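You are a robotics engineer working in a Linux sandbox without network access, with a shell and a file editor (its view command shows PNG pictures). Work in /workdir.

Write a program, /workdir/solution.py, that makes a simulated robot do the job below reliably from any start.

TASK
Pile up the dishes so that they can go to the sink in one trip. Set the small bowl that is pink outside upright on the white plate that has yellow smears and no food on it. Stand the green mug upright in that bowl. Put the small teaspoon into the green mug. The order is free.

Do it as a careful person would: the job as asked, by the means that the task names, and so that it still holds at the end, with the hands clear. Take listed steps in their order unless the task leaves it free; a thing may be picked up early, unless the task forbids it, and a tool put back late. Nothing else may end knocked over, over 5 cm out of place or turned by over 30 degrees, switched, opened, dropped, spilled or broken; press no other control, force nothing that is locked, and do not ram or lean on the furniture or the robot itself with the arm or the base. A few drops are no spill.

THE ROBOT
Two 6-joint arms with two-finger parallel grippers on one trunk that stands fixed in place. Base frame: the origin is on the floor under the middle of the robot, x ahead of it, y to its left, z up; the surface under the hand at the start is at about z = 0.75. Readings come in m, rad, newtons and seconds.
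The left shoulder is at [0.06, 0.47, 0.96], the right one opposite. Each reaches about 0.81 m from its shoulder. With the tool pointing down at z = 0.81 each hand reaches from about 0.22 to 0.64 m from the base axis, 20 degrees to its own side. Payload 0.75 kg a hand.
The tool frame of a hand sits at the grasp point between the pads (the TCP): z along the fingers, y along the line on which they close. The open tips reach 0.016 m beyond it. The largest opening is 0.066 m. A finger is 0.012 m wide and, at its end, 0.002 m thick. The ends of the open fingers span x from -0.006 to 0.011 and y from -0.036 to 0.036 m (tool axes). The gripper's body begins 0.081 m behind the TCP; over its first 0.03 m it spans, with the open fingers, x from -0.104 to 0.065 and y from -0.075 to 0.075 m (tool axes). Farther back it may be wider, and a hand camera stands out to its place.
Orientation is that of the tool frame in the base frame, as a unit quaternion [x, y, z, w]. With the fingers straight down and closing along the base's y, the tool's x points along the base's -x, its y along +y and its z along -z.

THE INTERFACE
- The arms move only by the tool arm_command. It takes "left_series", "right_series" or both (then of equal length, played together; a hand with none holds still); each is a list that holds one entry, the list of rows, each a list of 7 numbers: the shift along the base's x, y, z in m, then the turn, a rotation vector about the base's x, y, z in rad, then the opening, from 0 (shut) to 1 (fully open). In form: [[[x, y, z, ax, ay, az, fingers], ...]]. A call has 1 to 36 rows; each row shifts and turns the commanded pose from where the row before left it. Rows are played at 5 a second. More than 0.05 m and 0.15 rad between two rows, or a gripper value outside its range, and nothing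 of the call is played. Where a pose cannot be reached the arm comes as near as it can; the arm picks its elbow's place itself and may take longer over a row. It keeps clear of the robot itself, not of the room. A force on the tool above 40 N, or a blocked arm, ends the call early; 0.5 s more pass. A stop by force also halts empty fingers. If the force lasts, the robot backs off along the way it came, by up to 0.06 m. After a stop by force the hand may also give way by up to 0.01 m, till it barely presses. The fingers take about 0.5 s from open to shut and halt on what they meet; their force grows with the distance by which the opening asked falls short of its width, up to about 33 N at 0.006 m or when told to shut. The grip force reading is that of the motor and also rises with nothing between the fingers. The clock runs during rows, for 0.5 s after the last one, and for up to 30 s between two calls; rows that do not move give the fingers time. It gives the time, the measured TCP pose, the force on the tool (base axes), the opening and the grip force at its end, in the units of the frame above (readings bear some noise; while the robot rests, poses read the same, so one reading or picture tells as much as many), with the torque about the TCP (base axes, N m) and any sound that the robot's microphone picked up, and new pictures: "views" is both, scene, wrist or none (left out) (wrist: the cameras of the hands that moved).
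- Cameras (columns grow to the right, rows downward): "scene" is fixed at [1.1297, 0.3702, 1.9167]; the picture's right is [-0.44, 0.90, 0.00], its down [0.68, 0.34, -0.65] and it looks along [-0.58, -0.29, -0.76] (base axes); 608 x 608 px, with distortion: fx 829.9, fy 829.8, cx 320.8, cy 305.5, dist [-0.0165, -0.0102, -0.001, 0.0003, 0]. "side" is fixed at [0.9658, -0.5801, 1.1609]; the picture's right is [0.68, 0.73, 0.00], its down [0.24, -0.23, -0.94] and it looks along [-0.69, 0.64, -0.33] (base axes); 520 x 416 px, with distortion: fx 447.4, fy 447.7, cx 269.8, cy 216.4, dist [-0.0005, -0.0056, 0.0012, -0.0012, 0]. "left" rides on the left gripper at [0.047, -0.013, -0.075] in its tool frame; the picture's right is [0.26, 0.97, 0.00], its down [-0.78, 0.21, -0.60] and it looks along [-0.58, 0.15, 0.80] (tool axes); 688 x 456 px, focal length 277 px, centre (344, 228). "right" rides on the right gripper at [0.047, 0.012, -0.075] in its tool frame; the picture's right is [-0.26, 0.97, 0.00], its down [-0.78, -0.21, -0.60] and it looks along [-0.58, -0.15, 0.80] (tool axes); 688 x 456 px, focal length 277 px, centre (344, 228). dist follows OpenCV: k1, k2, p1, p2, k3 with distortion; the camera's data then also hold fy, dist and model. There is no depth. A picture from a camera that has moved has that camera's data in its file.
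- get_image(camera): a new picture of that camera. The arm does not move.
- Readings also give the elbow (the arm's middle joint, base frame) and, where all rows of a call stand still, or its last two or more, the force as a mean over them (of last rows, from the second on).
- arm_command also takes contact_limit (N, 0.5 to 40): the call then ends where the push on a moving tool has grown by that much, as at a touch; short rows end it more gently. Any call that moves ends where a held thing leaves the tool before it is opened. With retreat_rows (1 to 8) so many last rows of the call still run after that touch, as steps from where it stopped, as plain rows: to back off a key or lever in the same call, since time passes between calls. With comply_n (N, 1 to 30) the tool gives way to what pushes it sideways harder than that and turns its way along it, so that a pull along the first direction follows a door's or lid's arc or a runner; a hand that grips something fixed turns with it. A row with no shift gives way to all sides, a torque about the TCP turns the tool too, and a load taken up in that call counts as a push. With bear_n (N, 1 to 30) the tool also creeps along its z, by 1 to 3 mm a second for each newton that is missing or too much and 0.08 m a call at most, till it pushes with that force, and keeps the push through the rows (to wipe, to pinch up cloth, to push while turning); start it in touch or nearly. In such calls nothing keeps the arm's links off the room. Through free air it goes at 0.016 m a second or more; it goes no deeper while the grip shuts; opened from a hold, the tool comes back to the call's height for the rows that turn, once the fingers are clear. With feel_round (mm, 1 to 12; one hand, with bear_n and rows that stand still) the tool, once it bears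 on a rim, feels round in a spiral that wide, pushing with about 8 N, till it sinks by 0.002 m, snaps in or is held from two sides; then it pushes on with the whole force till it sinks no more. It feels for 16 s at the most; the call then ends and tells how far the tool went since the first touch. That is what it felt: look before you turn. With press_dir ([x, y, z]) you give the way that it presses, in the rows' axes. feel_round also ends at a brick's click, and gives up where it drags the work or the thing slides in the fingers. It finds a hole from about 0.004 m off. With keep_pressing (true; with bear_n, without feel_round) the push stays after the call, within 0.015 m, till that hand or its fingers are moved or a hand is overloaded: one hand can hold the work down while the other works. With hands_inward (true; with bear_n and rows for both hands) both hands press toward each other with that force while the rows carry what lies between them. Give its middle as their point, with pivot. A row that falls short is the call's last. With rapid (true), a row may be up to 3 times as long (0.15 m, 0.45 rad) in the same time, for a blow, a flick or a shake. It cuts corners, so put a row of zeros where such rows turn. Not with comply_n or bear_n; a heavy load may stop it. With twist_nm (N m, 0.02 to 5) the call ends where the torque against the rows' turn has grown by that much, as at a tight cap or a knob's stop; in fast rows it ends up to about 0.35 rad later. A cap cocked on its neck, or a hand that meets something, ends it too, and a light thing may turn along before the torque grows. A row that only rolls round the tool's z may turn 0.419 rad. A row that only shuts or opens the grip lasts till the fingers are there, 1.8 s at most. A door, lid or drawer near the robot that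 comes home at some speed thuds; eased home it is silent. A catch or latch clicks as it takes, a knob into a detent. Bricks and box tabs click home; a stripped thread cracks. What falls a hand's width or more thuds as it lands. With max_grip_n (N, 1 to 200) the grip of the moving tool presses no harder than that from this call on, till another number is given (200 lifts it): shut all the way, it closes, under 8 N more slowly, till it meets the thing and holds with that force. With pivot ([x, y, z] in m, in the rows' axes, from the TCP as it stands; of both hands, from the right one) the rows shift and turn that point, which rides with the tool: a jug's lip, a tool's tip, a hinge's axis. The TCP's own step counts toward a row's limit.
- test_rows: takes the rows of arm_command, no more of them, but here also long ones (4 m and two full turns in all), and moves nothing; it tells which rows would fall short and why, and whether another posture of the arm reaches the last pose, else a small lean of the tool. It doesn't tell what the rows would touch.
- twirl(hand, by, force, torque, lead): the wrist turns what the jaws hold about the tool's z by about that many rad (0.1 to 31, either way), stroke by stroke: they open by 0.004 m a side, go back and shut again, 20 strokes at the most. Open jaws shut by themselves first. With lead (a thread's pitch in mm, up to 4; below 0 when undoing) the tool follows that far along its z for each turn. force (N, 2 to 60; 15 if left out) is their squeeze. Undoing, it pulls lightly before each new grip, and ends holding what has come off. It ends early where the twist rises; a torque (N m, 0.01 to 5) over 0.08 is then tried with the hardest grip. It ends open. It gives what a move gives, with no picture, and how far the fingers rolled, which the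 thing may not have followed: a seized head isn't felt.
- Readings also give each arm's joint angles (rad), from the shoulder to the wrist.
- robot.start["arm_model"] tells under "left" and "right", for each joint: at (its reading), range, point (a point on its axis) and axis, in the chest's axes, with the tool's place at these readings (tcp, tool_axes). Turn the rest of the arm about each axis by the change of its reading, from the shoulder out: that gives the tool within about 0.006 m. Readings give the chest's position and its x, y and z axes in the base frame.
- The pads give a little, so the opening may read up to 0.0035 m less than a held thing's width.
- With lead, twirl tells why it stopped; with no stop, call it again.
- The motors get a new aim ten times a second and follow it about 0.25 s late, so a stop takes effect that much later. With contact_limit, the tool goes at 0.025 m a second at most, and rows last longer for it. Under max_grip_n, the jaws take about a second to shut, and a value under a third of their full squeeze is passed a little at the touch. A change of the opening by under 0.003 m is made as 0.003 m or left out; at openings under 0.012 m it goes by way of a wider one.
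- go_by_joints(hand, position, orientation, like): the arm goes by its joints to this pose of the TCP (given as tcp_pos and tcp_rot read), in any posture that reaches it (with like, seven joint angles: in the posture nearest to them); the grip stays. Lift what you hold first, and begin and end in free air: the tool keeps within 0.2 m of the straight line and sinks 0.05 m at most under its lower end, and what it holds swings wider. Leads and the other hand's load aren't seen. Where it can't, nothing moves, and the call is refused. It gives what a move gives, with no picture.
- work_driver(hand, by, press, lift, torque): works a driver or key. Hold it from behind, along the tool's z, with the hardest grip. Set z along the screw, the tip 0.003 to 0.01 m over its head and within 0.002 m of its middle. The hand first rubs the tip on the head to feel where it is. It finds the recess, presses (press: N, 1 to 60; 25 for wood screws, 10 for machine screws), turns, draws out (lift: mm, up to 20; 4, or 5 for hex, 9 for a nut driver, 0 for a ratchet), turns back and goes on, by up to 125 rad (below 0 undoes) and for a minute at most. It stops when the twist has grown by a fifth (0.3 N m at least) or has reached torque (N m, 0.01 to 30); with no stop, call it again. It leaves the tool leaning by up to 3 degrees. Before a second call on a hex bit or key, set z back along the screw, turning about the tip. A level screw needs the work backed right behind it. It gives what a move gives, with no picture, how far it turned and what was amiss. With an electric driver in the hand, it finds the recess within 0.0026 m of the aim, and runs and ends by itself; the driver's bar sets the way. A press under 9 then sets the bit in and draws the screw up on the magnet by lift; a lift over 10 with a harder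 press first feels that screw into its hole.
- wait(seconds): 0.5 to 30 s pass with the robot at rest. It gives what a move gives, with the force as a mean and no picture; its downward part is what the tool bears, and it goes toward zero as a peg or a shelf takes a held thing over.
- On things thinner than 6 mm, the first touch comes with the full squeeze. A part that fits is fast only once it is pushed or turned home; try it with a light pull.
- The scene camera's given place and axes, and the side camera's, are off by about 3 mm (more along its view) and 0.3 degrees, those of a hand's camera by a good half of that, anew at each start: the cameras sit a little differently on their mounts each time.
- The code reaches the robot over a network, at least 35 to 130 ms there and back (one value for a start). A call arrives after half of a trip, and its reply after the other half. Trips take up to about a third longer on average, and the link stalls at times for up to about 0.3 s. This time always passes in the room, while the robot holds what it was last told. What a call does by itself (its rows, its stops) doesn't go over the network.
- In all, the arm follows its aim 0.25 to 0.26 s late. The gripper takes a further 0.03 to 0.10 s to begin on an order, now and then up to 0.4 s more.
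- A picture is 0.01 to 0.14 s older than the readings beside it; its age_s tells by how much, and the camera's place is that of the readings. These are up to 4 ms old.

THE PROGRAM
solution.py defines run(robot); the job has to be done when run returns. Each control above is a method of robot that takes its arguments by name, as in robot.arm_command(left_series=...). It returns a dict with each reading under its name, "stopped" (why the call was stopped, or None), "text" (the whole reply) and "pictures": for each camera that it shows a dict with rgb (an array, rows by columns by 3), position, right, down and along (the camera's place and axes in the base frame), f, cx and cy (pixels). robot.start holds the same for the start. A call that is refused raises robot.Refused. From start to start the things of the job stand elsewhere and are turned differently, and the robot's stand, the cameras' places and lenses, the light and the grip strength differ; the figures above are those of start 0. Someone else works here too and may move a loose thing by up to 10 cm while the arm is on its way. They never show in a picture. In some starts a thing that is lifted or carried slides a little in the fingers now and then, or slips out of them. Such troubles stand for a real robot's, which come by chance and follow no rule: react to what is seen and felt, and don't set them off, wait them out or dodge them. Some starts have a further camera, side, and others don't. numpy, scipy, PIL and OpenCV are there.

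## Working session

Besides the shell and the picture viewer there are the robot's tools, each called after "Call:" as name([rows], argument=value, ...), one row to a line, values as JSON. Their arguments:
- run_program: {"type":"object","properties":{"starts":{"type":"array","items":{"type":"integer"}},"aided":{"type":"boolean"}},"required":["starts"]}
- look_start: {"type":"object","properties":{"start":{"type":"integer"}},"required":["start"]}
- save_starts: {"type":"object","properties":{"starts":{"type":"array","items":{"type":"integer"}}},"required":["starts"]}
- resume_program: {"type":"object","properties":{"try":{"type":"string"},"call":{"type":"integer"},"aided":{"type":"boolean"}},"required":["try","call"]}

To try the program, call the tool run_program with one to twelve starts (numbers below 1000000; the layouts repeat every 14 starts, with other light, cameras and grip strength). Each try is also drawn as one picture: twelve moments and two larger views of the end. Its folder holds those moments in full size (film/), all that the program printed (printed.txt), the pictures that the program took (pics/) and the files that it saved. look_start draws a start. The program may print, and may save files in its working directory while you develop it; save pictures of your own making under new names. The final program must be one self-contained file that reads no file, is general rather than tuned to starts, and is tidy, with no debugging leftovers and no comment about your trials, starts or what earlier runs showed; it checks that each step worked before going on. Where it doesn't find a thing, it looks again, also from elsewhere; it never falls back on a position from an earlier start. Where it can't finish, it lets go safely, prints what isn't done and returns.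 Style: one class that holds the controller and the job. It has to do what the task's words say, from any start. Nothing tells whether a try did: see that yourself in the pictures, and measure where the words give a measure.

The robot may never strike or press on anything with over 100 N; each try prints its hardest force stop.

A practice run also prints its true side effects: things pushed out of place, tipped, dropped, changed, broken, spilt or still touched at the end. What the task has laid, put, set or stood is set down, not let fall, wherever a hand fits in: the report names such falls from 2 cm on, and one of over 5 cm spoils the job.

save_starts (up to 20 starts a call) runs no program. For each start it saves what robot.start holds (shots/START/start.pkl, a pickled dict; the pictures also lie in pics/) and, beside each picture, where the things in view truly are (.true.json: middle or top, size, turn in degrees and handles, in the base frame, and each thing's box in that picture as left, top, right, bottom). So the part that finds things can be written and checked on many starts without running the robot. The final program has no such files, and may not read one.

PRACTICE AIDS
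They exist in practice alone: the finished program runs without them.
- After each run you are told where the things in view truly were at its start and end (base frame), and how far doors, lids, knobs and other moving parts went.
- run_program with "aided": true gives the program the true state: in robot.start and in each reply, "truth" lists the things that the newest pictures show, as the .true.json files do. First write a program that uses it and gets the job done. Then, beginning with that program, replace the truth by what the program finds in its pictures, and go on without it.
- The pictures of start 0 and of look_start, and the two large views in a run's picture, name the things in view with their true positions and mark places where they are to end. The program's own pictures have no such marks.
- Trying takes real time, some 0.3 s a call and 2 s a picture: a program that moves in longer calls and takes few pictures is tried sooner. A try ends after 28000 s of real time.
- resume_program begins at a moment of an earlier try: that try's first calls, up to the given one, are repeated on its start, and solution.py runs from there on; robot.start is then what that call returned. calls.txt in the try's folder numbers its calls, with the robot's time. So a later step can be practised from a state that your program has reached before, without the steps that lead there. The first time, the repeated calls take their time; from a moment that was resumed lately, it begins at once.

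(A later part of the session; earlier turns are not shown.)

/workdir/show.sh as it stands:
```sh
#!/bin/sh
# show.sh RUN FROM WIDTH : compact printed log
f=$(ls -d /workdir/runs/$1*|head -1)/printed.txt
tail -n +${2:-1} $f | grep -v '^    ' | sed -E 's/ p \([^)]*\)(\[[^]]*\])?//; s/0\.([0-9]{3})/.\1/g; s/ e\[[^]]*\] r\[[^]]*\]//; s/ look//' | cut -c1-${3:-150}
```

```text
start 37: the program ran to its end; ended at 801 s after 385 calls; force stops 0; side effects: shelf mug tipped; shelf mug was dropped, not set down; mug was let fall 4 cm into its place; picture: runs/013_start37/film.png
truly, at the start (base frame, m): small bowl middle [0.328, 0.2, 0.781], turned -44.0 degrees; curry plate middle [0.303, -0.177, 0.764], turned -85.0 degrees; mug middle [0.566, 0.007, 0.797], turned 92.0 degrees; teaspoon middle [0.56, -0.215, 0.757], turned 66.0 degrees; tumbler middle [0.53, 0.295, 0.796], turned -90.0 degrees; toothpick holder middle [0.279, -0.361, 0.764], turned -46.0 degrees; bread crumb middle [0.61, 0.15, 0.752], turned -90.0 degrees; bread crumb middle [0.617, 0.161, 0.752], turned 10.0 degrees; holder cap middle [0.255, -0.384, 0.764], turned -49.0 degrees; mug middle [0.665, 0.275, 0.797], turned 110.0 degrees
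truly, at the end (base frame, m): small bowl middle [0.305, -0.185, 0.786], turned -87.0 degrees; curry plate middle [0.303, -0.177, 0.764], turned -85.0 degrees; mug middle [0.452, -0.014, 0.781], turned 130.0 degrees; teaspoon middle [0.56, -0.215, 0.757], turned 66.0 degrees; jug lid middle [0.482, -0.602, 0.97], turned 28.0 degrees; holder cap middle [0.255, -0.384, 0.764], turned -49.0 degrees; toothpick holder middle [0.279, -0.361, 0.764], turned -46.0 degrees; water jug middle [0.46, -0.614, 0.859], turned 28.0 degrees; yoghurt plate middle [0.296, -0.705, 0.764], turned -15.0 degrees; jug lid middle [0.551, -0.77, 0.997], turned 2.0 degrees
2, -2] r[-1.9, -0.3, -2.9] g0.0659 
377 780s look l S:bp W:bp e[7, 6, -2] r[0.8, 1.5, -2.8] g0.0659 
381 792s look l S:bp W: e[1, 3, 2] r[-1.8, 0.6, -2.4] g0.0659 
Trouble: the mug was not found
Not done: the mug was not seen in its place in the bowl.
Not done: the spoon was not seen in its place in the mug.
                                                                                                                                                                                                                                                                                                                                                                                                                                                                                                                                                                                                                                                                                                                                                                                                                                                                                                                                                                                                                                                                                                                                                                                                                                                                                                                                                                                                                                                                                       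                                                                                                                                                                                                                                                                                                                                                                                                                                                                                                                                                                                          TRUTH {'bowl': ([0.305, -0.185, 0.786], 0), 'plate': ([0.303, -0.177, 0.764], 0), 'mug': ([0.452, -0.014, 0.781], 89), 'spoon': ([0.56, -0.215, 0.757], 0)}
END calls 385 clock 800.6 cpu 54

start 38: the program ran to its end; ended at 163 s after 117 calls; force stops 0; side effects: none; picture: runs/013_start38/film.png
truly, at the start (base frame, m): small bowl middle [0.278, -0.033, 0.781], turned 31.0 degrees; curry plate middle [0.342, -0.304, 0.764], turned 53.0 degrees; mug middle [0.524, -0.231, 0.797], turned -90.0 degrees; teaspoon middle [0.616, -0.245, 0.757], turned 98.0 degrees; tumbler middle [0.53, 0.145, 0.796], turned -90.0 degrees; toothpick holder middle [0.278, -0.511, 0.764], turned -46.0 degrees; holder cap middle [0.254, -0.534, 0.764], turned -49.0 degrees; bread crumb middle [0.61, 0.0, 0.752], turned -90.0 degrees
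truly, at the end (base frame, m): small bowl middle [0.348, -0.307, 0.786], turned -3.0 degrees; curry plate middle [0.342, -0.304, 0.764], turned 53.0 degrees; mug middle [0.345, -0.316, 0.821], turned -101.0 degrees; teaspoon middle [0.348, -0.314, 0.841], turned 104.0 degrees; toothpick holder middle [0.278, -0.511, 0.764], turned -46.0 degrees; holder cap middle [0.254, -0.534, 0.764], turned -49.0 degrees; jug lid middle [0.482, -0.752, 0.97], turned 28.0 degrees; water jug middle [0.46, -0.764, 0.859], turned 28.0 degrees
, 4] r[-2.8, 0.5, -0.9] g0.0072 s* (0.349 -0.312 0.871 t72)[1 2 -2 T73]
109 land [ 9.9  6.9  2.3 -1.7]
113 156s SURVEY m (0.341 -0.291 0.772 t2)[-6 5 -2 T6] b (0.350 -0.306 0.755 t0)[2 1 -0 T0] p (0.345 -0.304 0.750 t0)[3 -0 -0 T0]
116 160s look r S:bmp W:bmp e[0, -4, 4] r[-1.4, 1.9, 0.8] g0.0660 
UNDONE []
                                                                                                                                                                                                                                                                                                                                                                                                                                                                                                                                                                                                                                                                                                                                                                                                                                                                                                                                                                                                                                                                                                                                                                                                                                                                                                                                                                                                                                                                                                                                                                                                                    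                                                                                                                                                                                                                                                                                                                                                                                                                                                             TRUTH {'bowl': ([0.348, -0.307, 0.786], 0), 'plate': ([0.342, -0.304, 0.764], 0), 'mug': ([0.345, -0.316, 0.821], 6), 'spoon': ([0.348, -0.314, 0.841], 66)}
END calls 117 clock 163.2 cpu 14

start 39: the program ran to its end; ended at 215 s after 150 calls; force stops 0; side effects: none; picture: runs/013_start39/film.png
truly, at the start (base frame, m): small bowl middle [0.422, 0.145, 0.781], turned 34.0 degrees; curry plate middle [0.301, -0.099, 0.764], turned 79.0 degrees; mug middle [0.643, 0.088, 0.797], turned -134.0 degrees; teaspoon middle [0.529, -0.125, 0.757], turned 50.0 degrees; toothpick holder middle [0.279, -0.261, 0.764], turned -46.0 degrees; holder cap middle [0.254, -0.284, 0.764], turned -49.0 degrees; tumbler middle [0.53, 0.395, 0.796], turned -90.0 degrees; bread crumb middle [0.61, 0.25, 0.752], turned -90.0 degrees; bread crumb middle [0.617, 0.261, 0.752], turned 10.0 degrees
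truly, at the end (base frame, m): small bowl middle [0.298, -0.111, 0.786], turned 8.0 degrees; curry plate middle [0.301, -0.099, 0.764], turned 79.0 degrees; mug middle [0.292, -0.116, 0.821], turned -148.0 degrees; teaspoon middle [0.285, -0.097, 0.847], turned -44.0 degrees; jug lid middle [0.482, -0.502, 0.97], turned 28.0 degrees; water jug middle [0.46, -0.514, 0.859], turned 28.0 degrees; yoghurt plate middle [0.296, -0.605, 0.764], turned -15.0 degrees; jug lid middle [0.551, -0.67, 0.997], turned 2.0 degrees; holder cap middle [0.254, -0.284, 0.764], turned -49.0 degrees; toothpick holder middle [0.279, -0.261, 0.764], turned -46.0 degrees; water jug middle [0.529, -0.671, 0.869], turned 2.0 degrees; tumbler middle [0.53, 0.395, 0.796], turned -90.0 degrees
 r[3.4, 0.3, -0.3] g0.0071 s* (0.294 -0.111 0.871 t72)[3 -15 -2 T80]
142 land [ 9.3  4.9  0.9 -1.2]
146 205s SURVEY m (0.309 -0.119 0.773 t1)[2 -13 -0 T4] b (0.303 -0.116 0.755 t0)[5 -5 -0 T0] p (0.308 -0.101 0.750 t0)[7 -2 -0 T0]
149 210s look r S:bmp W:bmp e[-1, -13, 5] r[3.6, 0.1, 0.1] g0.0659 
UNDONE []
                                                                                                                                                                                                                                                                                                                                                                                                                                                                                                                                                                                                                                                                                                                                                                                                                                                                                                                                                                                                                                                                                                                                                                                                                                                                                                                                                                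                                                                                                                                                                                                                                                                                                                                                                                                                                                                                                                                                                                                                                                                                                                 TRUTH {'bowl': ([0.298, -0.111, 0.786], 0), 'plate': ([0.301, -0.099, 0.764], 0), 'mug': ([0.292, -0.116, 0.821], 4), 'spoon': ([0.285, -0.097, 0.847], 73)}
END calls 150 clock 214.7 cpu 18

start 40: the program ran to its end; ended at 180 s after 127 calls; force stops 0; side effects: none; picture: runs/013_start40/film.png
truly, at the start (base frame, m): small bowl middle [0.432, 0.154, 0.781], turned 103.0 degrees; curry plate middle [0.291, -0.086, 0.764], turned -72.0 degrees; mug middle [0.517, -0.064, 0.797], turned -84.0 degrees; teaspoon middle [0.653, -0.121, 0.757], turned -19.0 degrees; toothpick holder middle [0.279, -0.311, 0.764], turned -46.0 degrees; holder cap middle [0.255, -0.334, 0.764], turned -49.0 degrees; jug lid middle [0.482, -0.552, 0.97], turned 28.0 degrees
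truly, at the end (base frame, m): small bowl middle [0.296, -0.085, 0.786], turned 69.0 degrees; curry plate middle [0.291, -0.086, 0.764], turned -72.0 degrees; mug middle [0.299, -0.092, 0.821], turned -71.0 degrees; teaspoon middle [0.275, -0.063, 0.844], turned -32.0 degrees; jug lid middle [0.482, -0.552, 0.97], turned 28.0 degrees; water jug middle [0.46, -0.564, 0.859], turned 28.0 degrees; holder cap middle [0.255, -0.334, 0.764], turned -49.0 degrees; toothpick holder middle [0.279, -0.311, 0.764], turned -46.0 degrees; yoghurt plate middle [0.296, -0.655, 0.764], turned -15.0 degrees; jug lid middle [0.551, -0.72, 0.997], turned 2.0 degrees; tumbler middle [0.53, 0.345, 0.796], turned -90.0 degrees
.3  0.5 -1.4]
123 167s SURVEY m (0.306 -0.071 0.771 t7)[6 2 -2 T10] b (0.305 -0.074 0.755 t0)[9 11 -0 T0] p (0.300 -0.073 0.750 t0)[9 13 -0 T0] s (0.720 -0.429 0.750 t0)[445 -366 -87 T68]
126 174s look l S:bmp W:bmp e[7, 12, 4] r[-0.3, 1.0, 1.9] g0.0659 s (0.720 -0.429 0.750 t0)[445 -366 -87 T68]
UNDONE []
                                                                                                                                                                                                                                                                                                                                                                                                                                                                                                                                                                                                                                                                                                                                                                                                                                                                                                                                                                                                                                                                                                                                                                                                                                                                                                                                                                                                                             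                                                                                                                                                                                                                                                                                                                                                                                                                                                                                                                                                                                                                                                    TRUTH {'bowl': ([0.296, -0.085, 0.786], 0), 'plate': ([0.291, -0.086, 0.764], 0), 'mug': ([0.299, -0.092, 0.821], 10), 'spoon': ([0.275, -0.063, 0.844], 68)}
END calls 127 clock 180.3 cpu 16

start 41: the program ran to its end; ended at 251 s after 174 calls; force stops 0; side effects: none; picture: runs/013_start41/film.png
truly, at the start (base frame, m): small bowl middle [0.342, 0.226, 0.781], turned 90.0 degrees; curry plate middle [0.335, -0.065, 0.764], turned -178.0 degrees; mug middle [0.58, 0.105, 0.797], turned -122.0 degrees; teaspoon middle [0.625, -0.204, 0.757], turned -177.0 degrees; toothpick holder middle [0.279, -0.311, 0.764], turned -46.0 degrees; holder cap middle [0.255, -0.334, 0.764], turned -49.0 degrees; tumbler middle [0.53, 0.345, 0.796], turned -90.0 degrees
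truly, at the end (base frame, m): small bowl middle [0.337, -0.067, 0.786], turned 59.0 degrees; curry plate middle [0.335, -0.065, 0.764], turned -178.0 degrees; mug middle [0.331, -0.073, 0.821], turned -143.0 degrees; teaspoon middle [0.353, -0.067, 0.84], turned 151.0 degrees; jug lid middle [0.482, -0.552, 0.97], turned 28.0 degrees; water jug middle [0.46, -0.564, 0.859], turned 28.0 degrees; holder cap middle [0.255, -0.334, 0.764], turned -49.0 degrees; toothpick holder middle [0.279, -0.311, 0.764], turned -46.0 degrees; yoghurt plate middle [0.296, -0.655, 0.764], turned -15.0 degrees; jug lid middle [0.551, -0.72, 0.997], turned 2.0 degrees; tumbler middle [0.53, 0.345, 0.796], turned -90.0 degrees
 r[-3.0, -3.2, -0.1] g0.0069 s* (0.341 -0.065 0.871 t72)[-6 2 -4 T74]
166 land [ 9.4  5.6  2.1 -3.1]
170 239s SURVEY m (0.322 -0.053 0.775 t8)[-15 3 1 T5] b (0.332 -0.066 0.755 t0)[-5 1 -0 T0] p (0.331 -0.064 0.750 t0)[-4 1 -0 T0]
173 245s look l S:bmp W:bmp e[-11, 1, 3] r[-3.1, -0.3, 2.8] g0.0655 
UNDONE []
                                                                                                                                                                                                                                                                                                                                                                                                                                                                                                                                                                                                                                                                                                                                                                                                                                                                                                                                                                                                                                                                                                                                                                                                                                                                                                                                                                                                                          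                                                                                                                                                                                                                                                                                                                                                                                                                                                                                                                                                                                                                                                       TRUTH {'bowl': ([0.337, -0.067, 0.786], 0), 'plate': ([0.335, -0.065, 0.764], 0), 'mug': ([0.331, -0.073, 0.821], 5), 'spoon': ([0.353, -0.067, 0.84], 63)}
END calls 174 clock 251.0 cpu 20

start 30: the program ran to its end; ended at 266 s after 187 calls; force stops 0; side effects: none; picture: runs/013_start30/film.png
truly, at the start (base frame, m): small bowl middle [0.35, 0.037, 0.781], turned 40.0 degrees; curry plate middle [0.296, -0.202, 0.764], turned 100.0 degrees; mug middle [0.467, 0.056, 0.797], turned 86.0 degrees; teaspoon middle [0.617, -0.111, 0.757], turned -156.0 degrees; tumbler middle [0.48, 0.295, 0.796], turned -90.0 degrees; toothpick holder middle [0.229, -0.361, 0.764], turned -46.0 degrees; bread crumb middle [0.567, 0.161, 0.752], turned 10.0 degrees; holder cap middle [0.204, -0.384, 0.764], turned -49.0 degrees; mug middle [0.615, 0.275, 0.797], turned 110.0 degrees
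truly, at the end (base frame, m): small bowl middle [0.295, -0.194, 0.786], turned 16.0 degrees; curry plate middle [0.296, -0.202, 0.764], turned 100.0 degrees; mug middle [0.299, -0.186, 0.821], turned 57.0 degrees; teaspoon middle [0.304, -0.207, 0.843], turned 132.0 degrees; jug lid middle [0.432, -0.602, 0.97], turned 28.0 degrees; water jug middle [0.41, -0.614, 0.859], turned 28.0 degrees; holder cap middle [0.204, -0.384, 0.764], turned -49.0 degrees; toothpick holder middle [0.229, -0.361, 0.764], turned -46.0 degrees; jug lid middle [0.501, -0.77, 0.997], turned 2.0 degrees; yoghurt plate middle [0.246, -0.705, 0.764], turned -15.0 degrees; tumbler middle [0.48, 0.295, 0.796], turned -90.0 degrees; water jug middle [0.479, -0.771, 0.869], turned 2.0 degrees
 9, 3] r[-1.9, -0.6, 5.1] g0.0068 s* (0.303 -0.208 0.867 t72)[1 -3 -0 T72]
179 land [ 8.5  4.9  0.9 -3.1]
183 258s SURVEY m (0.288 -0.194 0.774 t2)[1 7 1 T4] b (0.297 -0.191 0.755 t0)[2 3 -0 T0] p (0.299 -0.198 0.750 t0)[3 4 -0 T0]
186 262s look r S:bmp W:bmp e[5, 3, -6] r[0.8, -1.8, 7.8] g0.0659 
UNDONE []
                                                                                                                                                                                                                                                                                                                                                                                                                                                                                                                                                                                                                                                                                                                                                                                                                                                                                                                                                                                                                                                                                                                                                                                                                                                                                                                                                                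                                                                                                                                                                                                                                                                                                                                                                                                                                                                                                                                                                                                                                                                                                                 TRUTH {'bowl': ([0.295, -0.194, 0.786], 0), 'plate': ([0.296, -0.202, 0.764], 0), 'mug': ([0.299, -0.186, 0.821], 4), 'spoon': ([0.304, -0.207, 0.843], 67)}
END calls 187 clock 266.3 cpu 21

start 32: the program ran to its end; ended at 228 s after 152 calls; force stops 0; side effects: none; picture: runs/013_start32/film.png
truly, at the start (base frame, m): small bowl middle [0.412, 0.218, 0.781], turned 51.0 degrees; curry plate middle [0.35, -0.026, 0.764], turned 2.0 degrees; mug middle [0.589, 0.112, 0.797], turned -91.0 degrees; teaspoon middle [0.541, -0.087, 0.757], turned -175.0 degrees; tumbler middle [0.53, 0.395, 0.796], turned -90.0 degrees; toothpick holder middle [0.279, -0.261, 0.764], turned -46.0 degrees; bread crumb middle [0.598, 0.247, 0.752], turned 60.0 degrees; holder cap middle [0.254, -0.284, 0.764], turned -49.0 degrees; bread crumb middle [0.61, 0.25, 0.752], turned -90.0 degrees; bread crumb middle [0.614, 0.237, 0.752], turned -40.0 degrees; bread crumb middle [0.617, 0.261, 0.752], turned 10.0 degrees; mug middle [0.665, 0.375, 0.797], turned 110.0 degrees
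truly, at the end (base frame, m): small bowl middle [0.35, -0.033, 0.786], turned 17.0 degrees; curry plate middle [0.35, -0.026, 0.764], turned 2.0 degrees; mug middle [0.349, -0.042, 0.821], turned -100.0 degrees; teaspoon middle [0.371, -0.039, 0.845], turned 160.0 degrees; jug lid middle [0.482, -0.502, 0.97], turned 28.0 degrees; water jug middle [0.46, -0.514, 0.859], turned 28.0 degrees; yoghurt plate middle [0.296, -0.605, 0.764], turned -15.0 degrees; jug lid middle [0.551, -0.67, 0.997], turned 2.0 degrees; holder cap middle [0.254, -0.284, 0.764], turned -49.0 degrees; toothpick holder middle [0.279, -0.261, 0.764], turned -46.0 degrees; tumbler middle [0.53, 0.395, 0.796], turned -90.0 degrees; water jug middle [0.529, -0.671, 0.869], turned 2.0 degrees
[0.9, 0.6, -1.4] g0.0070 s* (0.364 -0.042 0.869 t72)[-4 -4 -4 T75]
144 land [10.1  6.2 -0.2 -3.3]
148 216s SURVEY m (0.337 -0.045 0.773 t9)[-11 -15 1 T1] b (0.344 -0.033 0.755 t0)[-6 -0 -0 T0] p (0.344 -0.025 0.750 t0)[-6 1 -0 T0]
151 222s look l S:bmp W:bmp e[-9, -5, -5] r[1.2, -2.9, -0.9] g0.0659 
UNDONE []
                                                                                                                                                                                                                                                                                                                                                                                                                                                                                                                                                                                                                                                                                                                                                                                                                                                                                                                                                                                                                                                                                                                                                                                                                                                                                                                                                                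                                                                                                                                                                                                                                                                                                                                                                                                                                                                                                                                                                                                                                                                                                                 TRUTH {'bowl': ([0.35, -0.033, 0.786], 0), 'plate': ([0.35, -0.026, 0.764], 0), 'mug': ([0.349, -0.042, 0.821], 1), 'spoon': ([0.371, -0.039, 0.845], 69)}
END calls 152 clock 228.2 cpu 17

start 36: the program ran to its end; ended at 274 s after 163 calls; force stops 0; side effects: none; picture: runs/013_start36/film.png
truly, at the start (base frame, m): small bowl middle [0.278, 0.146, 0.781], turned 94.0 degrees; curry plate middle [0.34, -0.224, 0.764], turned -120.0 degrees; mug middle [0.648, -0.099, 0.797], turned -139.0 degrees; teaspoon middle [0.621, -0.366, 0.757], turned -177.0 degrees; tumbler middle [0.53, 0.245, 0.796], turned -90.0 degrees; bread crumb middle [0.61, 0.1, 0.752], turned -90.0 degrees; toothpick holder middle [0.278, -0.411, 0.764], turned -46.0 degrees; mug middle [0.665, 0.225, 0.797], turned 110.0 degrees; holder cap middle [0.254, -0.434, 0.764], turned -49.0 degrees
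truly, at the end (base frame, m): small bowl middle [0.349, -0.231, 0.786], turned 66.0 degrees; curry plate middle [0.34, -0.224, 0.764], turned -120.0 degrees; mug middle [0.349, -0.24, 0.821], turned -78.0 degrees; teaspoon middle [0.621, -0.366, 0.757], turned -177.0 degrees; jug lid middle [0.482, -0.652, 0.97], turned 28.0 degrees; holder cap middle [0.254, -0.434, 0.764], turned -49.0 degrees; toothpick holder middle [0.278, -0.411, 0.764], turned -46.0 degrees; water jug middle [0.46, -0.664, 0.859], turned 28.0 degrees; yoghurt plate middle [0.296, -0.755, 0.764], turned -15.0 degrees
 274s SURVEY m (0.291 -0.272 0.750 t0)[-41 -39 -23 T28] b (0.343 -0.236 0.755 t0)[-6 -5 -0 T0] p (0.338 -0.227 0.750 t0)[-2 -3 -0 T0] s (0.619 -0.370 0.750 t0)[-2 -4 0 T0]
UNDONE ['mug', 'spoon']
Not done: the mug was not seen in its place in the bowl.
Not done: the spoon was not seen in its place in the mug.
                                                                                                                                                                                                                                                                                                                                                                                                                                                                                                                                                                                                                                                                                                                                                                                                                                                                                                                                                                                                                                                                                                                                                                                                                                                                                                                                                                                                                                                                                                                                               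                                                                                                                                                                                                                                                                                                                                                                                                                                                                                                                                  TRUTH {'bowl': ([0.349, -0.231, 0.786], 0), 'plate': ([0.34, -0.224, 0.764], 0), 'mug': ([0.349, -0.24, 0.821], 28), 'spoon': ([0.621, -0.366, 0.757], 0)}
END calls 163 clock 273.6 cpu 22

start 35: the program ran to its end; ended at 196 s after 135 calls; force stops 0; side effects: none; picture: runs/013_start35/film.png
truly, at the start (base frame, m): small bowl middle [0.257, 0.155, 0.781], turned 169.0 degrees; curry plate middle [0.286, -0.118, 0.764], turned -103.0 degrees; mug middle [0.519, 0.141, 0.797], turned 76.0 degrees; teaspoon middle [0.576, -0.16, 0.757], turned -47.0 degrees; tumbler middle [0.53, 0.345, 0.796], turned -90.0 degrees; toothpick holder middle [0.279, -0.311, 0.764], turned -46.0 degrees; holder cap middle [0.254, -0.334, 0.764], turned -49.0 degrees; mug middle [0.665, 0.325, 0.797], turned 110.0 degrees
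truly, at the end (base frame, m): small bowl middle [0.29, -0.11, 0.786], turned 169.0 degrees; curry plate middle [0.286, -0.118, 0.764], turned -103.0 degrees; mug middle [0.294, -0.099, 0.82], turned 44.0 degrees; teaspoon middle [0.247, -0.094, 0.835], turned -14.0 degrees; jug lid middle [0.482, -0.552, 0.97], turned 28.0 degrees; water jug middle [0.46, -0.564, 0.859], turned 28.0 degrees; holder cap middle [0.254, -0.334, 0.764], turned -49.0 degrees; toothpick holder middle [0.279, -0.311, 0.764], turned -46.0 degrees; yoghurt plate middle [0.296, -0.655, 0.764], turned -15.0 degrees; jug lid middle [0.551, -0.72, 0.997], turned 2.0 degrees; tumbler middle [0.53, 0.345, 0.796], turned -90.0 degrees
.9, 0.6, -2.8] g0.0073 s* (0.256 -0.104 0.871 t72)[5 -5 6 T87]
127 land [ 9.7  6.3  3.6  1.2 -3.1]
131 182s SURVEY m (0.286 -0.111 0.772 t12)[-2 3 1 T19] b (0.289 -0.111 0.755 t0)[-1 -1 0 T0] p (0.286 -0.119 0.750 t0)[0 -1 -0 T0]
134 189s look l S:bmp W:bmp e[-5, -2, -11] r[2.3, -3.5, -3.0] g0.0659 
UNDONE []
                                                                                                                                                                                                                                                                                                                                                                                                                                                                                                                                                                                                                                                                                                                                                                                                                                                                                                                                                                                                                                                                                                                                                                                                                                                                                                                                                                                                                            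                                                                                                                                                                                                                                                                                                                                                                                                                                                                                                                                                                                                                                                     TRUTH {'bowl': ([0.29, -0.11, 0.786], 0), 'plate': ([0.286, -0.118, 0.764], 0), 'mug': ([0.294, -0.099, 0.82], 19), 'spoon': ([0.247, -0.094, 0.835], 66)}
END calls 135 clock 195.7 cpu 15
```

```bash
cd /workdir && sed -i 's/ e\\\[\[^\]\]\*\\\] r\\\[\[^\]\]\*\\\]\/\//&/' show.sh && ./show.sh 013_start28 1 140 | head -75
```

```text
3 7s SURVEY m (.510 .012 .750 t0)[-0 1 0 T0] b (.427 .223 .750 t0)[0 -1 -0 T0] s (.644 -.101 .750 t0)[0 6 0 T0]
UNDONE ['bowl', 'mug', 'spoon']
PLAN bowl left 0.05 direct elbow 2.08 tilt 20 20
6 13s l S:bmp W:b g.0499 b (.427 .223 .750 t0)[0 -1 -0 T0]
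9 15s l S:bmp W:b g.0499 b (.427 .223 .750 t0)[0 -1 -0 T0]
13 19s l S:bmp W:b g.0499 b (.427 .223 .750 t0)[0 -1 -0 T0]
17 23s l S:bmp W:b g.0104 b* (.421 .222 .767 t2)[2 2 1 T1]
20 29s l S:bmp W:mp g.0094 b* (.288 -.049 .803 t1)[1 1 -1 T4]
23 31s l S:bmp W:p g.0094 b* (.290 -.049 .780 t1)[-0 2 1 T3]
29 land [10.8  6.7  2.5  1.2  0.1 -0.3]
33 48s SURVEY m (.510 .012 .750 t0)[-0 1 0 T0] b (.291 -.051 .755 t0)[-1 -1 -0 T0] s (.644 -.102 .750 t0)[-0 5 0 T0]
UNDONE ['mug', 'spoon']
PLAN mug left 1.65 direct elbow 1.15 tilt 30 30
36 54s l S:bmp W:m g.0421 m (.510 .012 .750 t0)[-0 1 1 T0]
39 56s l S:bmp W:m g.0421 m (.511 .011 .750 t0)[0 -1 1 T0]
43 60s l S:bmp W:m g.0421 m (.509 .010 .750 t0)[-1 -2 0 T0]
48 65s l S:bmp W:m g.0052 m* (.502 .008 .771 t3)[-2 -6 -2 T3]
52 72s l S:bmp W:m g.0052 m* (.297 -.054 .846 t1)[-4 -3 -0 T1]
56 75s l S:bmp W:bm g.0052 m* (.297 -.054 .795 t1)[-5 -5 2 T2]
62 land [10.8  6.3  3.6  2.1  1.7  1.7]
66 93s SURVEY m (.297 -.059 .774 t2)[-6 -2 1 T3] b (.290 -.052 .755 t0)[-2 -2 -0 T0] s (.644 -.101 .750 t0)[0 6 0 T0]
UNDONE ['spoon']
PLAN spoon right 7.26 relay elbow 1.08 tilt 29 29
68 99s sight z.847 s (.640 -.116 .742 t2)[-3 -9 -8 T0]
70 102s sight z.786 s (.644 -.117 .742 t1)[0 -10 -8 T0]
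77 land [16.5 12.9 10.1  6.8  6.9  6.8  6.9]
78 109s sight z.769 s (.644 -.118 .746 t5)[1 -11 -4 T0]
83 113s r S:bmp W: g.0042 s* (.644 -.119 .769 t1)[-18 -3 -11 T52]
87 122s r S:bmp W: g.0042 s* (.470 -.201 .775 t0)[-13 -11 -8 T53]
90 123s r S:bmp W: g.0042 s* (.472 -.200 .773 t1)[-14 -11 -9 T52]
94 land [ 8.7  5.4  1.2 -1.2]
98 138s SURVEY m (.274 -.088 .774 t16)[-19 -19 -2 T3] b (.291 -.052 .755 t0)[-1 -2 -0 T0] s (.479 -.186 .750 t0)[-0 2 0 T13]
UNDONE ['mug', 'spoon']
PLAN mug right 1.97 direct elbow 1.48 tilt 16 0
101 146s r S:bmp W:bp g.0421 m (.274 -.088 .774 t15)[-19 -19 -1 T3]
104 148s r S:bmp W:bp g.0421 m (.274 -.088 .774 t15)[-19 -19 -1 T3]
108 152s r S:bmp W:bmp g.0421 m (.274 -.087 .774 t15)[-16 -16 -1 T10]
112 157s r S:bmp W:bmp g.0062 m* (.257 -.087 .786 t23)[-4 -2 10 T15]
117 163s r S:bmp W:bmp g.0052 m* (.286 -.077 .829 t2)[-4 1 -1 T3]
121 166s r S:bmp W:bmp g.0052 m* (.282 -.075 .795 t1)[-4 1 -0 T2]
127 land [10.7  6.9  3.   0.8  0.2  0. ]
131 183s SURVEY m (.285 -.074 .772 t1)[-7 -3 -2 T4] b (.278 -.069 .755 t0)[-2 -2 -0 T0] s (.479 -.186 .750 t0)[-0 2 0 T13]
UNDONE ['bowl', 'spoon']
PLAN mug right 5.92 relay elbow 1.43 tilt 1 0
134 190s r S:bmp W:bmp g.0421 m (.281 -.071 .773 t4)[-8 -2 1 T4]
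137 192s r S:bmp W:bmp g.0421 m (.281 -.071 .773 t3)[-9 -2 0 T4]
141 196s r S:bmp W:bmp g.0421 m (.280 -.071 .773 t3)[-9 -2 0 T4]
145 200s r S:bmp W:bmp g.0052 m* (.289 -.086 .785 t3)[-2 2 2 T1]
151 209s r S:bmp W:bm g.0052 m* (.308 -.250 .777 t10)[-5 4 2 T8]
152 SLIDE mug [-3.  0. -8.] g.0062 T7 z.826
156 213s r S:bmp W:bm g.0057 m* (.317 -.252 .778 t4)[-4 2 2 T5]
162 218s r S:bmp W:bm g.0068 m* (.319 -.250 .778 t3)[-3 3 1 T4]
163 SLIDE mug [  1.   2. -13.] g.0120 T10 z.825
167 SLIDE mug [-3. -5. 14.] g.0060 T7 z.801
170 land [7.4 3.9 3.  2.6 2.9]
174 238s SURVEY m (.310 -.239 .750 t0)[-4 -3 0 T0] b (.279 -.071 .755 t0)[-2 -2 -0 T0] s (.479 -.187 .750 t0)[-0 1 0 T13]
UNDONE ['bowl', 'mug', 'spoon']
PLAN bowl left 0.00 direct elbow 1.08 tilt 20 20
177 244s l S:bmp W:bp g.0502 b (.279 -.071 .755 t0)[-2 -2 0 T0]
180 246s l S:bmp W:bp g.0502 b (.279 -.071 .755 t0)[-2 -2 0 T0]
186 252s l S:bmp W:bp g.0502 b (.280 -.071 .755 t0)[-1 -2 0 T0]
191 257s l S:bp W:p g.0096 b* (.281 -.070 .779 t4)[-1 0 -4 T1]
195 260s l S:bp W:p g.0096 b* (.288 -.046 .803 t2)[-2 1 -6 T3]
199 264s l S:bmp W:p g.0096 b* (.292 -.047 .778 t0)[-2 3 -6 T5]
203 land [ 9.4  5.3  1.3 -1.8]
207 279s SURVEY m (.310 -.240 .750 t0)[-4 -3 0 T0] b (.289 -.054 .755 t0)[-2 -2 -0 T0] s (.478 -.187 .750 t0)[-1 1 0 T13]
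UNDONE ['mug', 'spoon']
PLAN mug right 1.11 direct elbow 2.17 tilt 0 0
210 283s r S:bmp W:m g.0424 m (.309 -.240 .750 t0)[-5 -3 1 T0]
213 285s r S:bmp W:m g.0424 m (.310 -.240 .750 t0)[-5 -1 1 T0]
217 289s r S:bmp W:m g.0424 m (.311 -.240 .750 t0)[-4 -2 0 T0]
221 293s r S:bmp W:m g.0047 m* (.298 -.245 .770 t1)[-6 1 1 T1]
225 300s r S:bmp W:bmp g.0047 m* (.297 -.044 .842 t1)[-6 -1 1 T2]
228 302s r S:bmp W:bmp g.0047 m* (.296 -.046 .794 t2)[-6 -0 -1 T2]
233 land [10.2  5.2  3.1  0.4 -0.1]
```

```bash
cd /workdir; ls; wc -l src/*.py; cat src/a_head.py
```

```text
build.sh
dev_e1.py
dev_kin.py
dev_lib.py
dev_log.py
dev_m1.py
dev_m2.py
dev_p1.py
dev_p2.py
dev_p3.py
dev_p4.py
dev_p5.py
dev_p6.py
dev_p7.py
dev_plan.py
dev_q1.py
dev_s1.py
dev_s2.py
dev_s3.py
dev_s4.py
dev_s5.py
dev_s6.py
dev_s7.py
dev_s8.py
dev_show.py
dev_t1.py
dev_t2.py
dev_truth.py
dev_view.py
dev_vis.py
dev_w.py
edit.py
pics
runs
shots
show.sh
solution.py
src
start0
viz
  125 src/a_head.py
  420 src/b_vision.py
  174 src/c_arms.py
  641 src/d_job.py
   53 src/y_exp.py
  117 src/z_dev.py
 1530 total
"""Pile up the dishes: the pink bowl on the smeared plate, the green mug in the
bowl, the teaspoon in the mug.

Poses are 4x4 matrices in the base frame. A thing's frame has its origin under
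its middle, z up, and x toward the mug's handle or the spoon's head.
"""
from contextlib import suppress
from types import SimpleNamespace

import cv2
import numpy as np
from scipy.linalg import block_diag
from scipy.ndimage import map_coordinates
from scipy.spatial.transform import Rotation

TABLE = 0.75
HANDS = ('left', 'right')
UP = np.array([0.0, 0.0, 1.0])
WORK_AREA = ((0.14, 0.86), (-0.66, 0.56))
SPOON_AREA = ((0.22, 0.8), (-0.55, 0.5))
LEVEL = (0.01, 0.01, 1e-5, 1e-5, 1e-5, 1e-5)

# The round things. Going outward over the rim, at radius `ring` and height
# `rim`, the picture turns to `colour`. `wall` lists heights and radii of the
# coloured outside.
ROUND = {
    'plate': SimpleNamespace(colour='dark', ring=0.0905, rim=0.0245, radius=0.0925, height=0.028, floor=0.005, wall=None),
    'bowl': SimpleNamespace(colour='pink', ring=0.0655, rim=0.0605, radius=0.0675, height=0.062, floor=0.018, wall=np.array(
        [[0.008, 0.031], [0.014, 0.040], [0.022, 0.048], [0.030, 0.055], [0.040, 0.061], [0.050, 0.065], [0.061, 0.067]])),
    'mug': SimpleNamespace(colour='green', ring=0.0363, rim=0.0935, radius=0.039, height=0.095, floor=0.010, wall=np.array(
        [[0.003, 0.038], [0.030, 0.038], [0.050, 0.038], [0.065, 0.038], [0.080, 0.038], [0.093, 0.038]])),
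    'cup': SimpleNamespace(colour='dark', ring=0.038, rim=0.091, radius=0.042, height=0.095, wall=None),
}
# The teaspoon as it lies: place along it, half width and height.
SPOON = np.array([[-0.070, 0.0, 0.004], [-0.069, 0.003, 0.004], [-0.066, 0.0045, 0.004], [-0.060, 0.0047, 0.004],
                  [-0.045, 0.004, 0.005], [-0.010, 0.0028, 0.009], [0.016, 0.002, 0.013], [0.022, 0.003, 0.012],
                  [0.027, 0.008, 0.011], [0.034, 0.0125, 0.010], [0.045, 0.0145, 0.009], [0.057, 0.012, 0.009],
                  [0.066, 0.007, 0.010], [0.070, 0.0, 0.010]])
SPOON_HEAD = np.array([0.045, 0.0, 0.009])
# The middle of the mug's handle, as distance from the axis and height.
HANDLE = np.array([[0.046, 0.082], [0.056, 0.080], [0.065, 0.073], [0.071, 0.062],
                   [0.071, 0.050], [0.065, 0.039], [0.056, 0.032], [0.046, 0.029]])


# ------------------------------------------------------------------ geometry

def pose(position=(0.0, 0.0, 0.0), rotation=None):
    """Poses from positions and rotation matrices; both may be stacks."""
    position = np.asarray(position, float)
    rotation = np.eye(3) if rotation is None else np.asarray(rotation, float)
    out = np.zeros(np.broadcast_shapes(position.shape[:-1], rotation.shape[:-2]) + (4, 4))
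    out[..., :3, :3], out[..., :3, 3], out[..., 3, 3] = rotation, position, 1.0
    return out


def turn(vector):
    """Rotation matrices from rotation vectors."""
    vector = np.asarray(vector, float)
    return Rotation.from_rotvec(vector.reshape(-1, 3)).as_matrix().reshape(vector.shape + (3,))


def about(axis, angle):
    """Rotation matrices about 'x', 'y' or 'z'."""
    return turn(np.asarray(angle, float)[..., None] * np.eye(3)['xyz'.index(axis)])


def turn_between(first, second):
    """The rotation vector, in base axes, that leads from one pose to another."""
    return Rotation.from_matrix(second[..., :3, :3] @ np.swapaxes(first[..., :3, :3], -1, -2)).as_rotvec()


def nudged(frame, change):
    """A pose shifted by change[:3] and turned about its origin by change[3:]."""
    change = np.asarray(change, float)
    return pose(frame[..., :3, 3] + change[..., :3], turn(change[..., 3:]) @ frame[..., :3, :3])


def stepped(change):
    """Poses from shifts and from turns about x, then y, then z."""
    return pose(change[..., :3], about('z', change[..., 5]) @ about('y', change[..., 4]) @ about('x', change[..., 3]))


def shifted(frame, shift):
    return pose(frame[..., :3, 3] + shift, frame[..., :3, :3])


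def placed(frame, points):
    """Points of a frame (or of a stack of frames) in base coordinates."""
    return points @ np.swapaxes(frame[..., :3, :3], -1, -2) + frame[..., None, :3, 3]


def unit(vector):
    return vector / (np.linalg.norm(vector, axis=-1, keepdims=True) + 1e-12)


def heading(angle):
    angle = np.asarray(angle, float)
    return np.stack([np.cos(angle), np.sin(angle), np.zeros_like(angle)], -1)


def grid(*axes):
    """All combinations of the given values, one per row."""
    return np.stack(np.meshgrid(*axes, indexing='ij'), -1).reshape(-1, len(axes))


def circle(count):
    return np.arange(count) * 2 * np.pi / count


def tilt_of(frame):
    return np.degrees(np.arccos(np.clip(frame[2, 2], -1, 1)))


def yaw_of(frame):
    return np.arctan2(frame[1, 0], frame[0, 0])


def levelled(frame, height=TABLE):
    return pose((*frame[:2, 3], height), about('z', yaw_of(frame)))


def apart(first, second):
    """Level distance between the origins of two poses."""
    return np.linalg.norm(first[..., :2, 3] - second[..., :2, 3], axis=-1)
```

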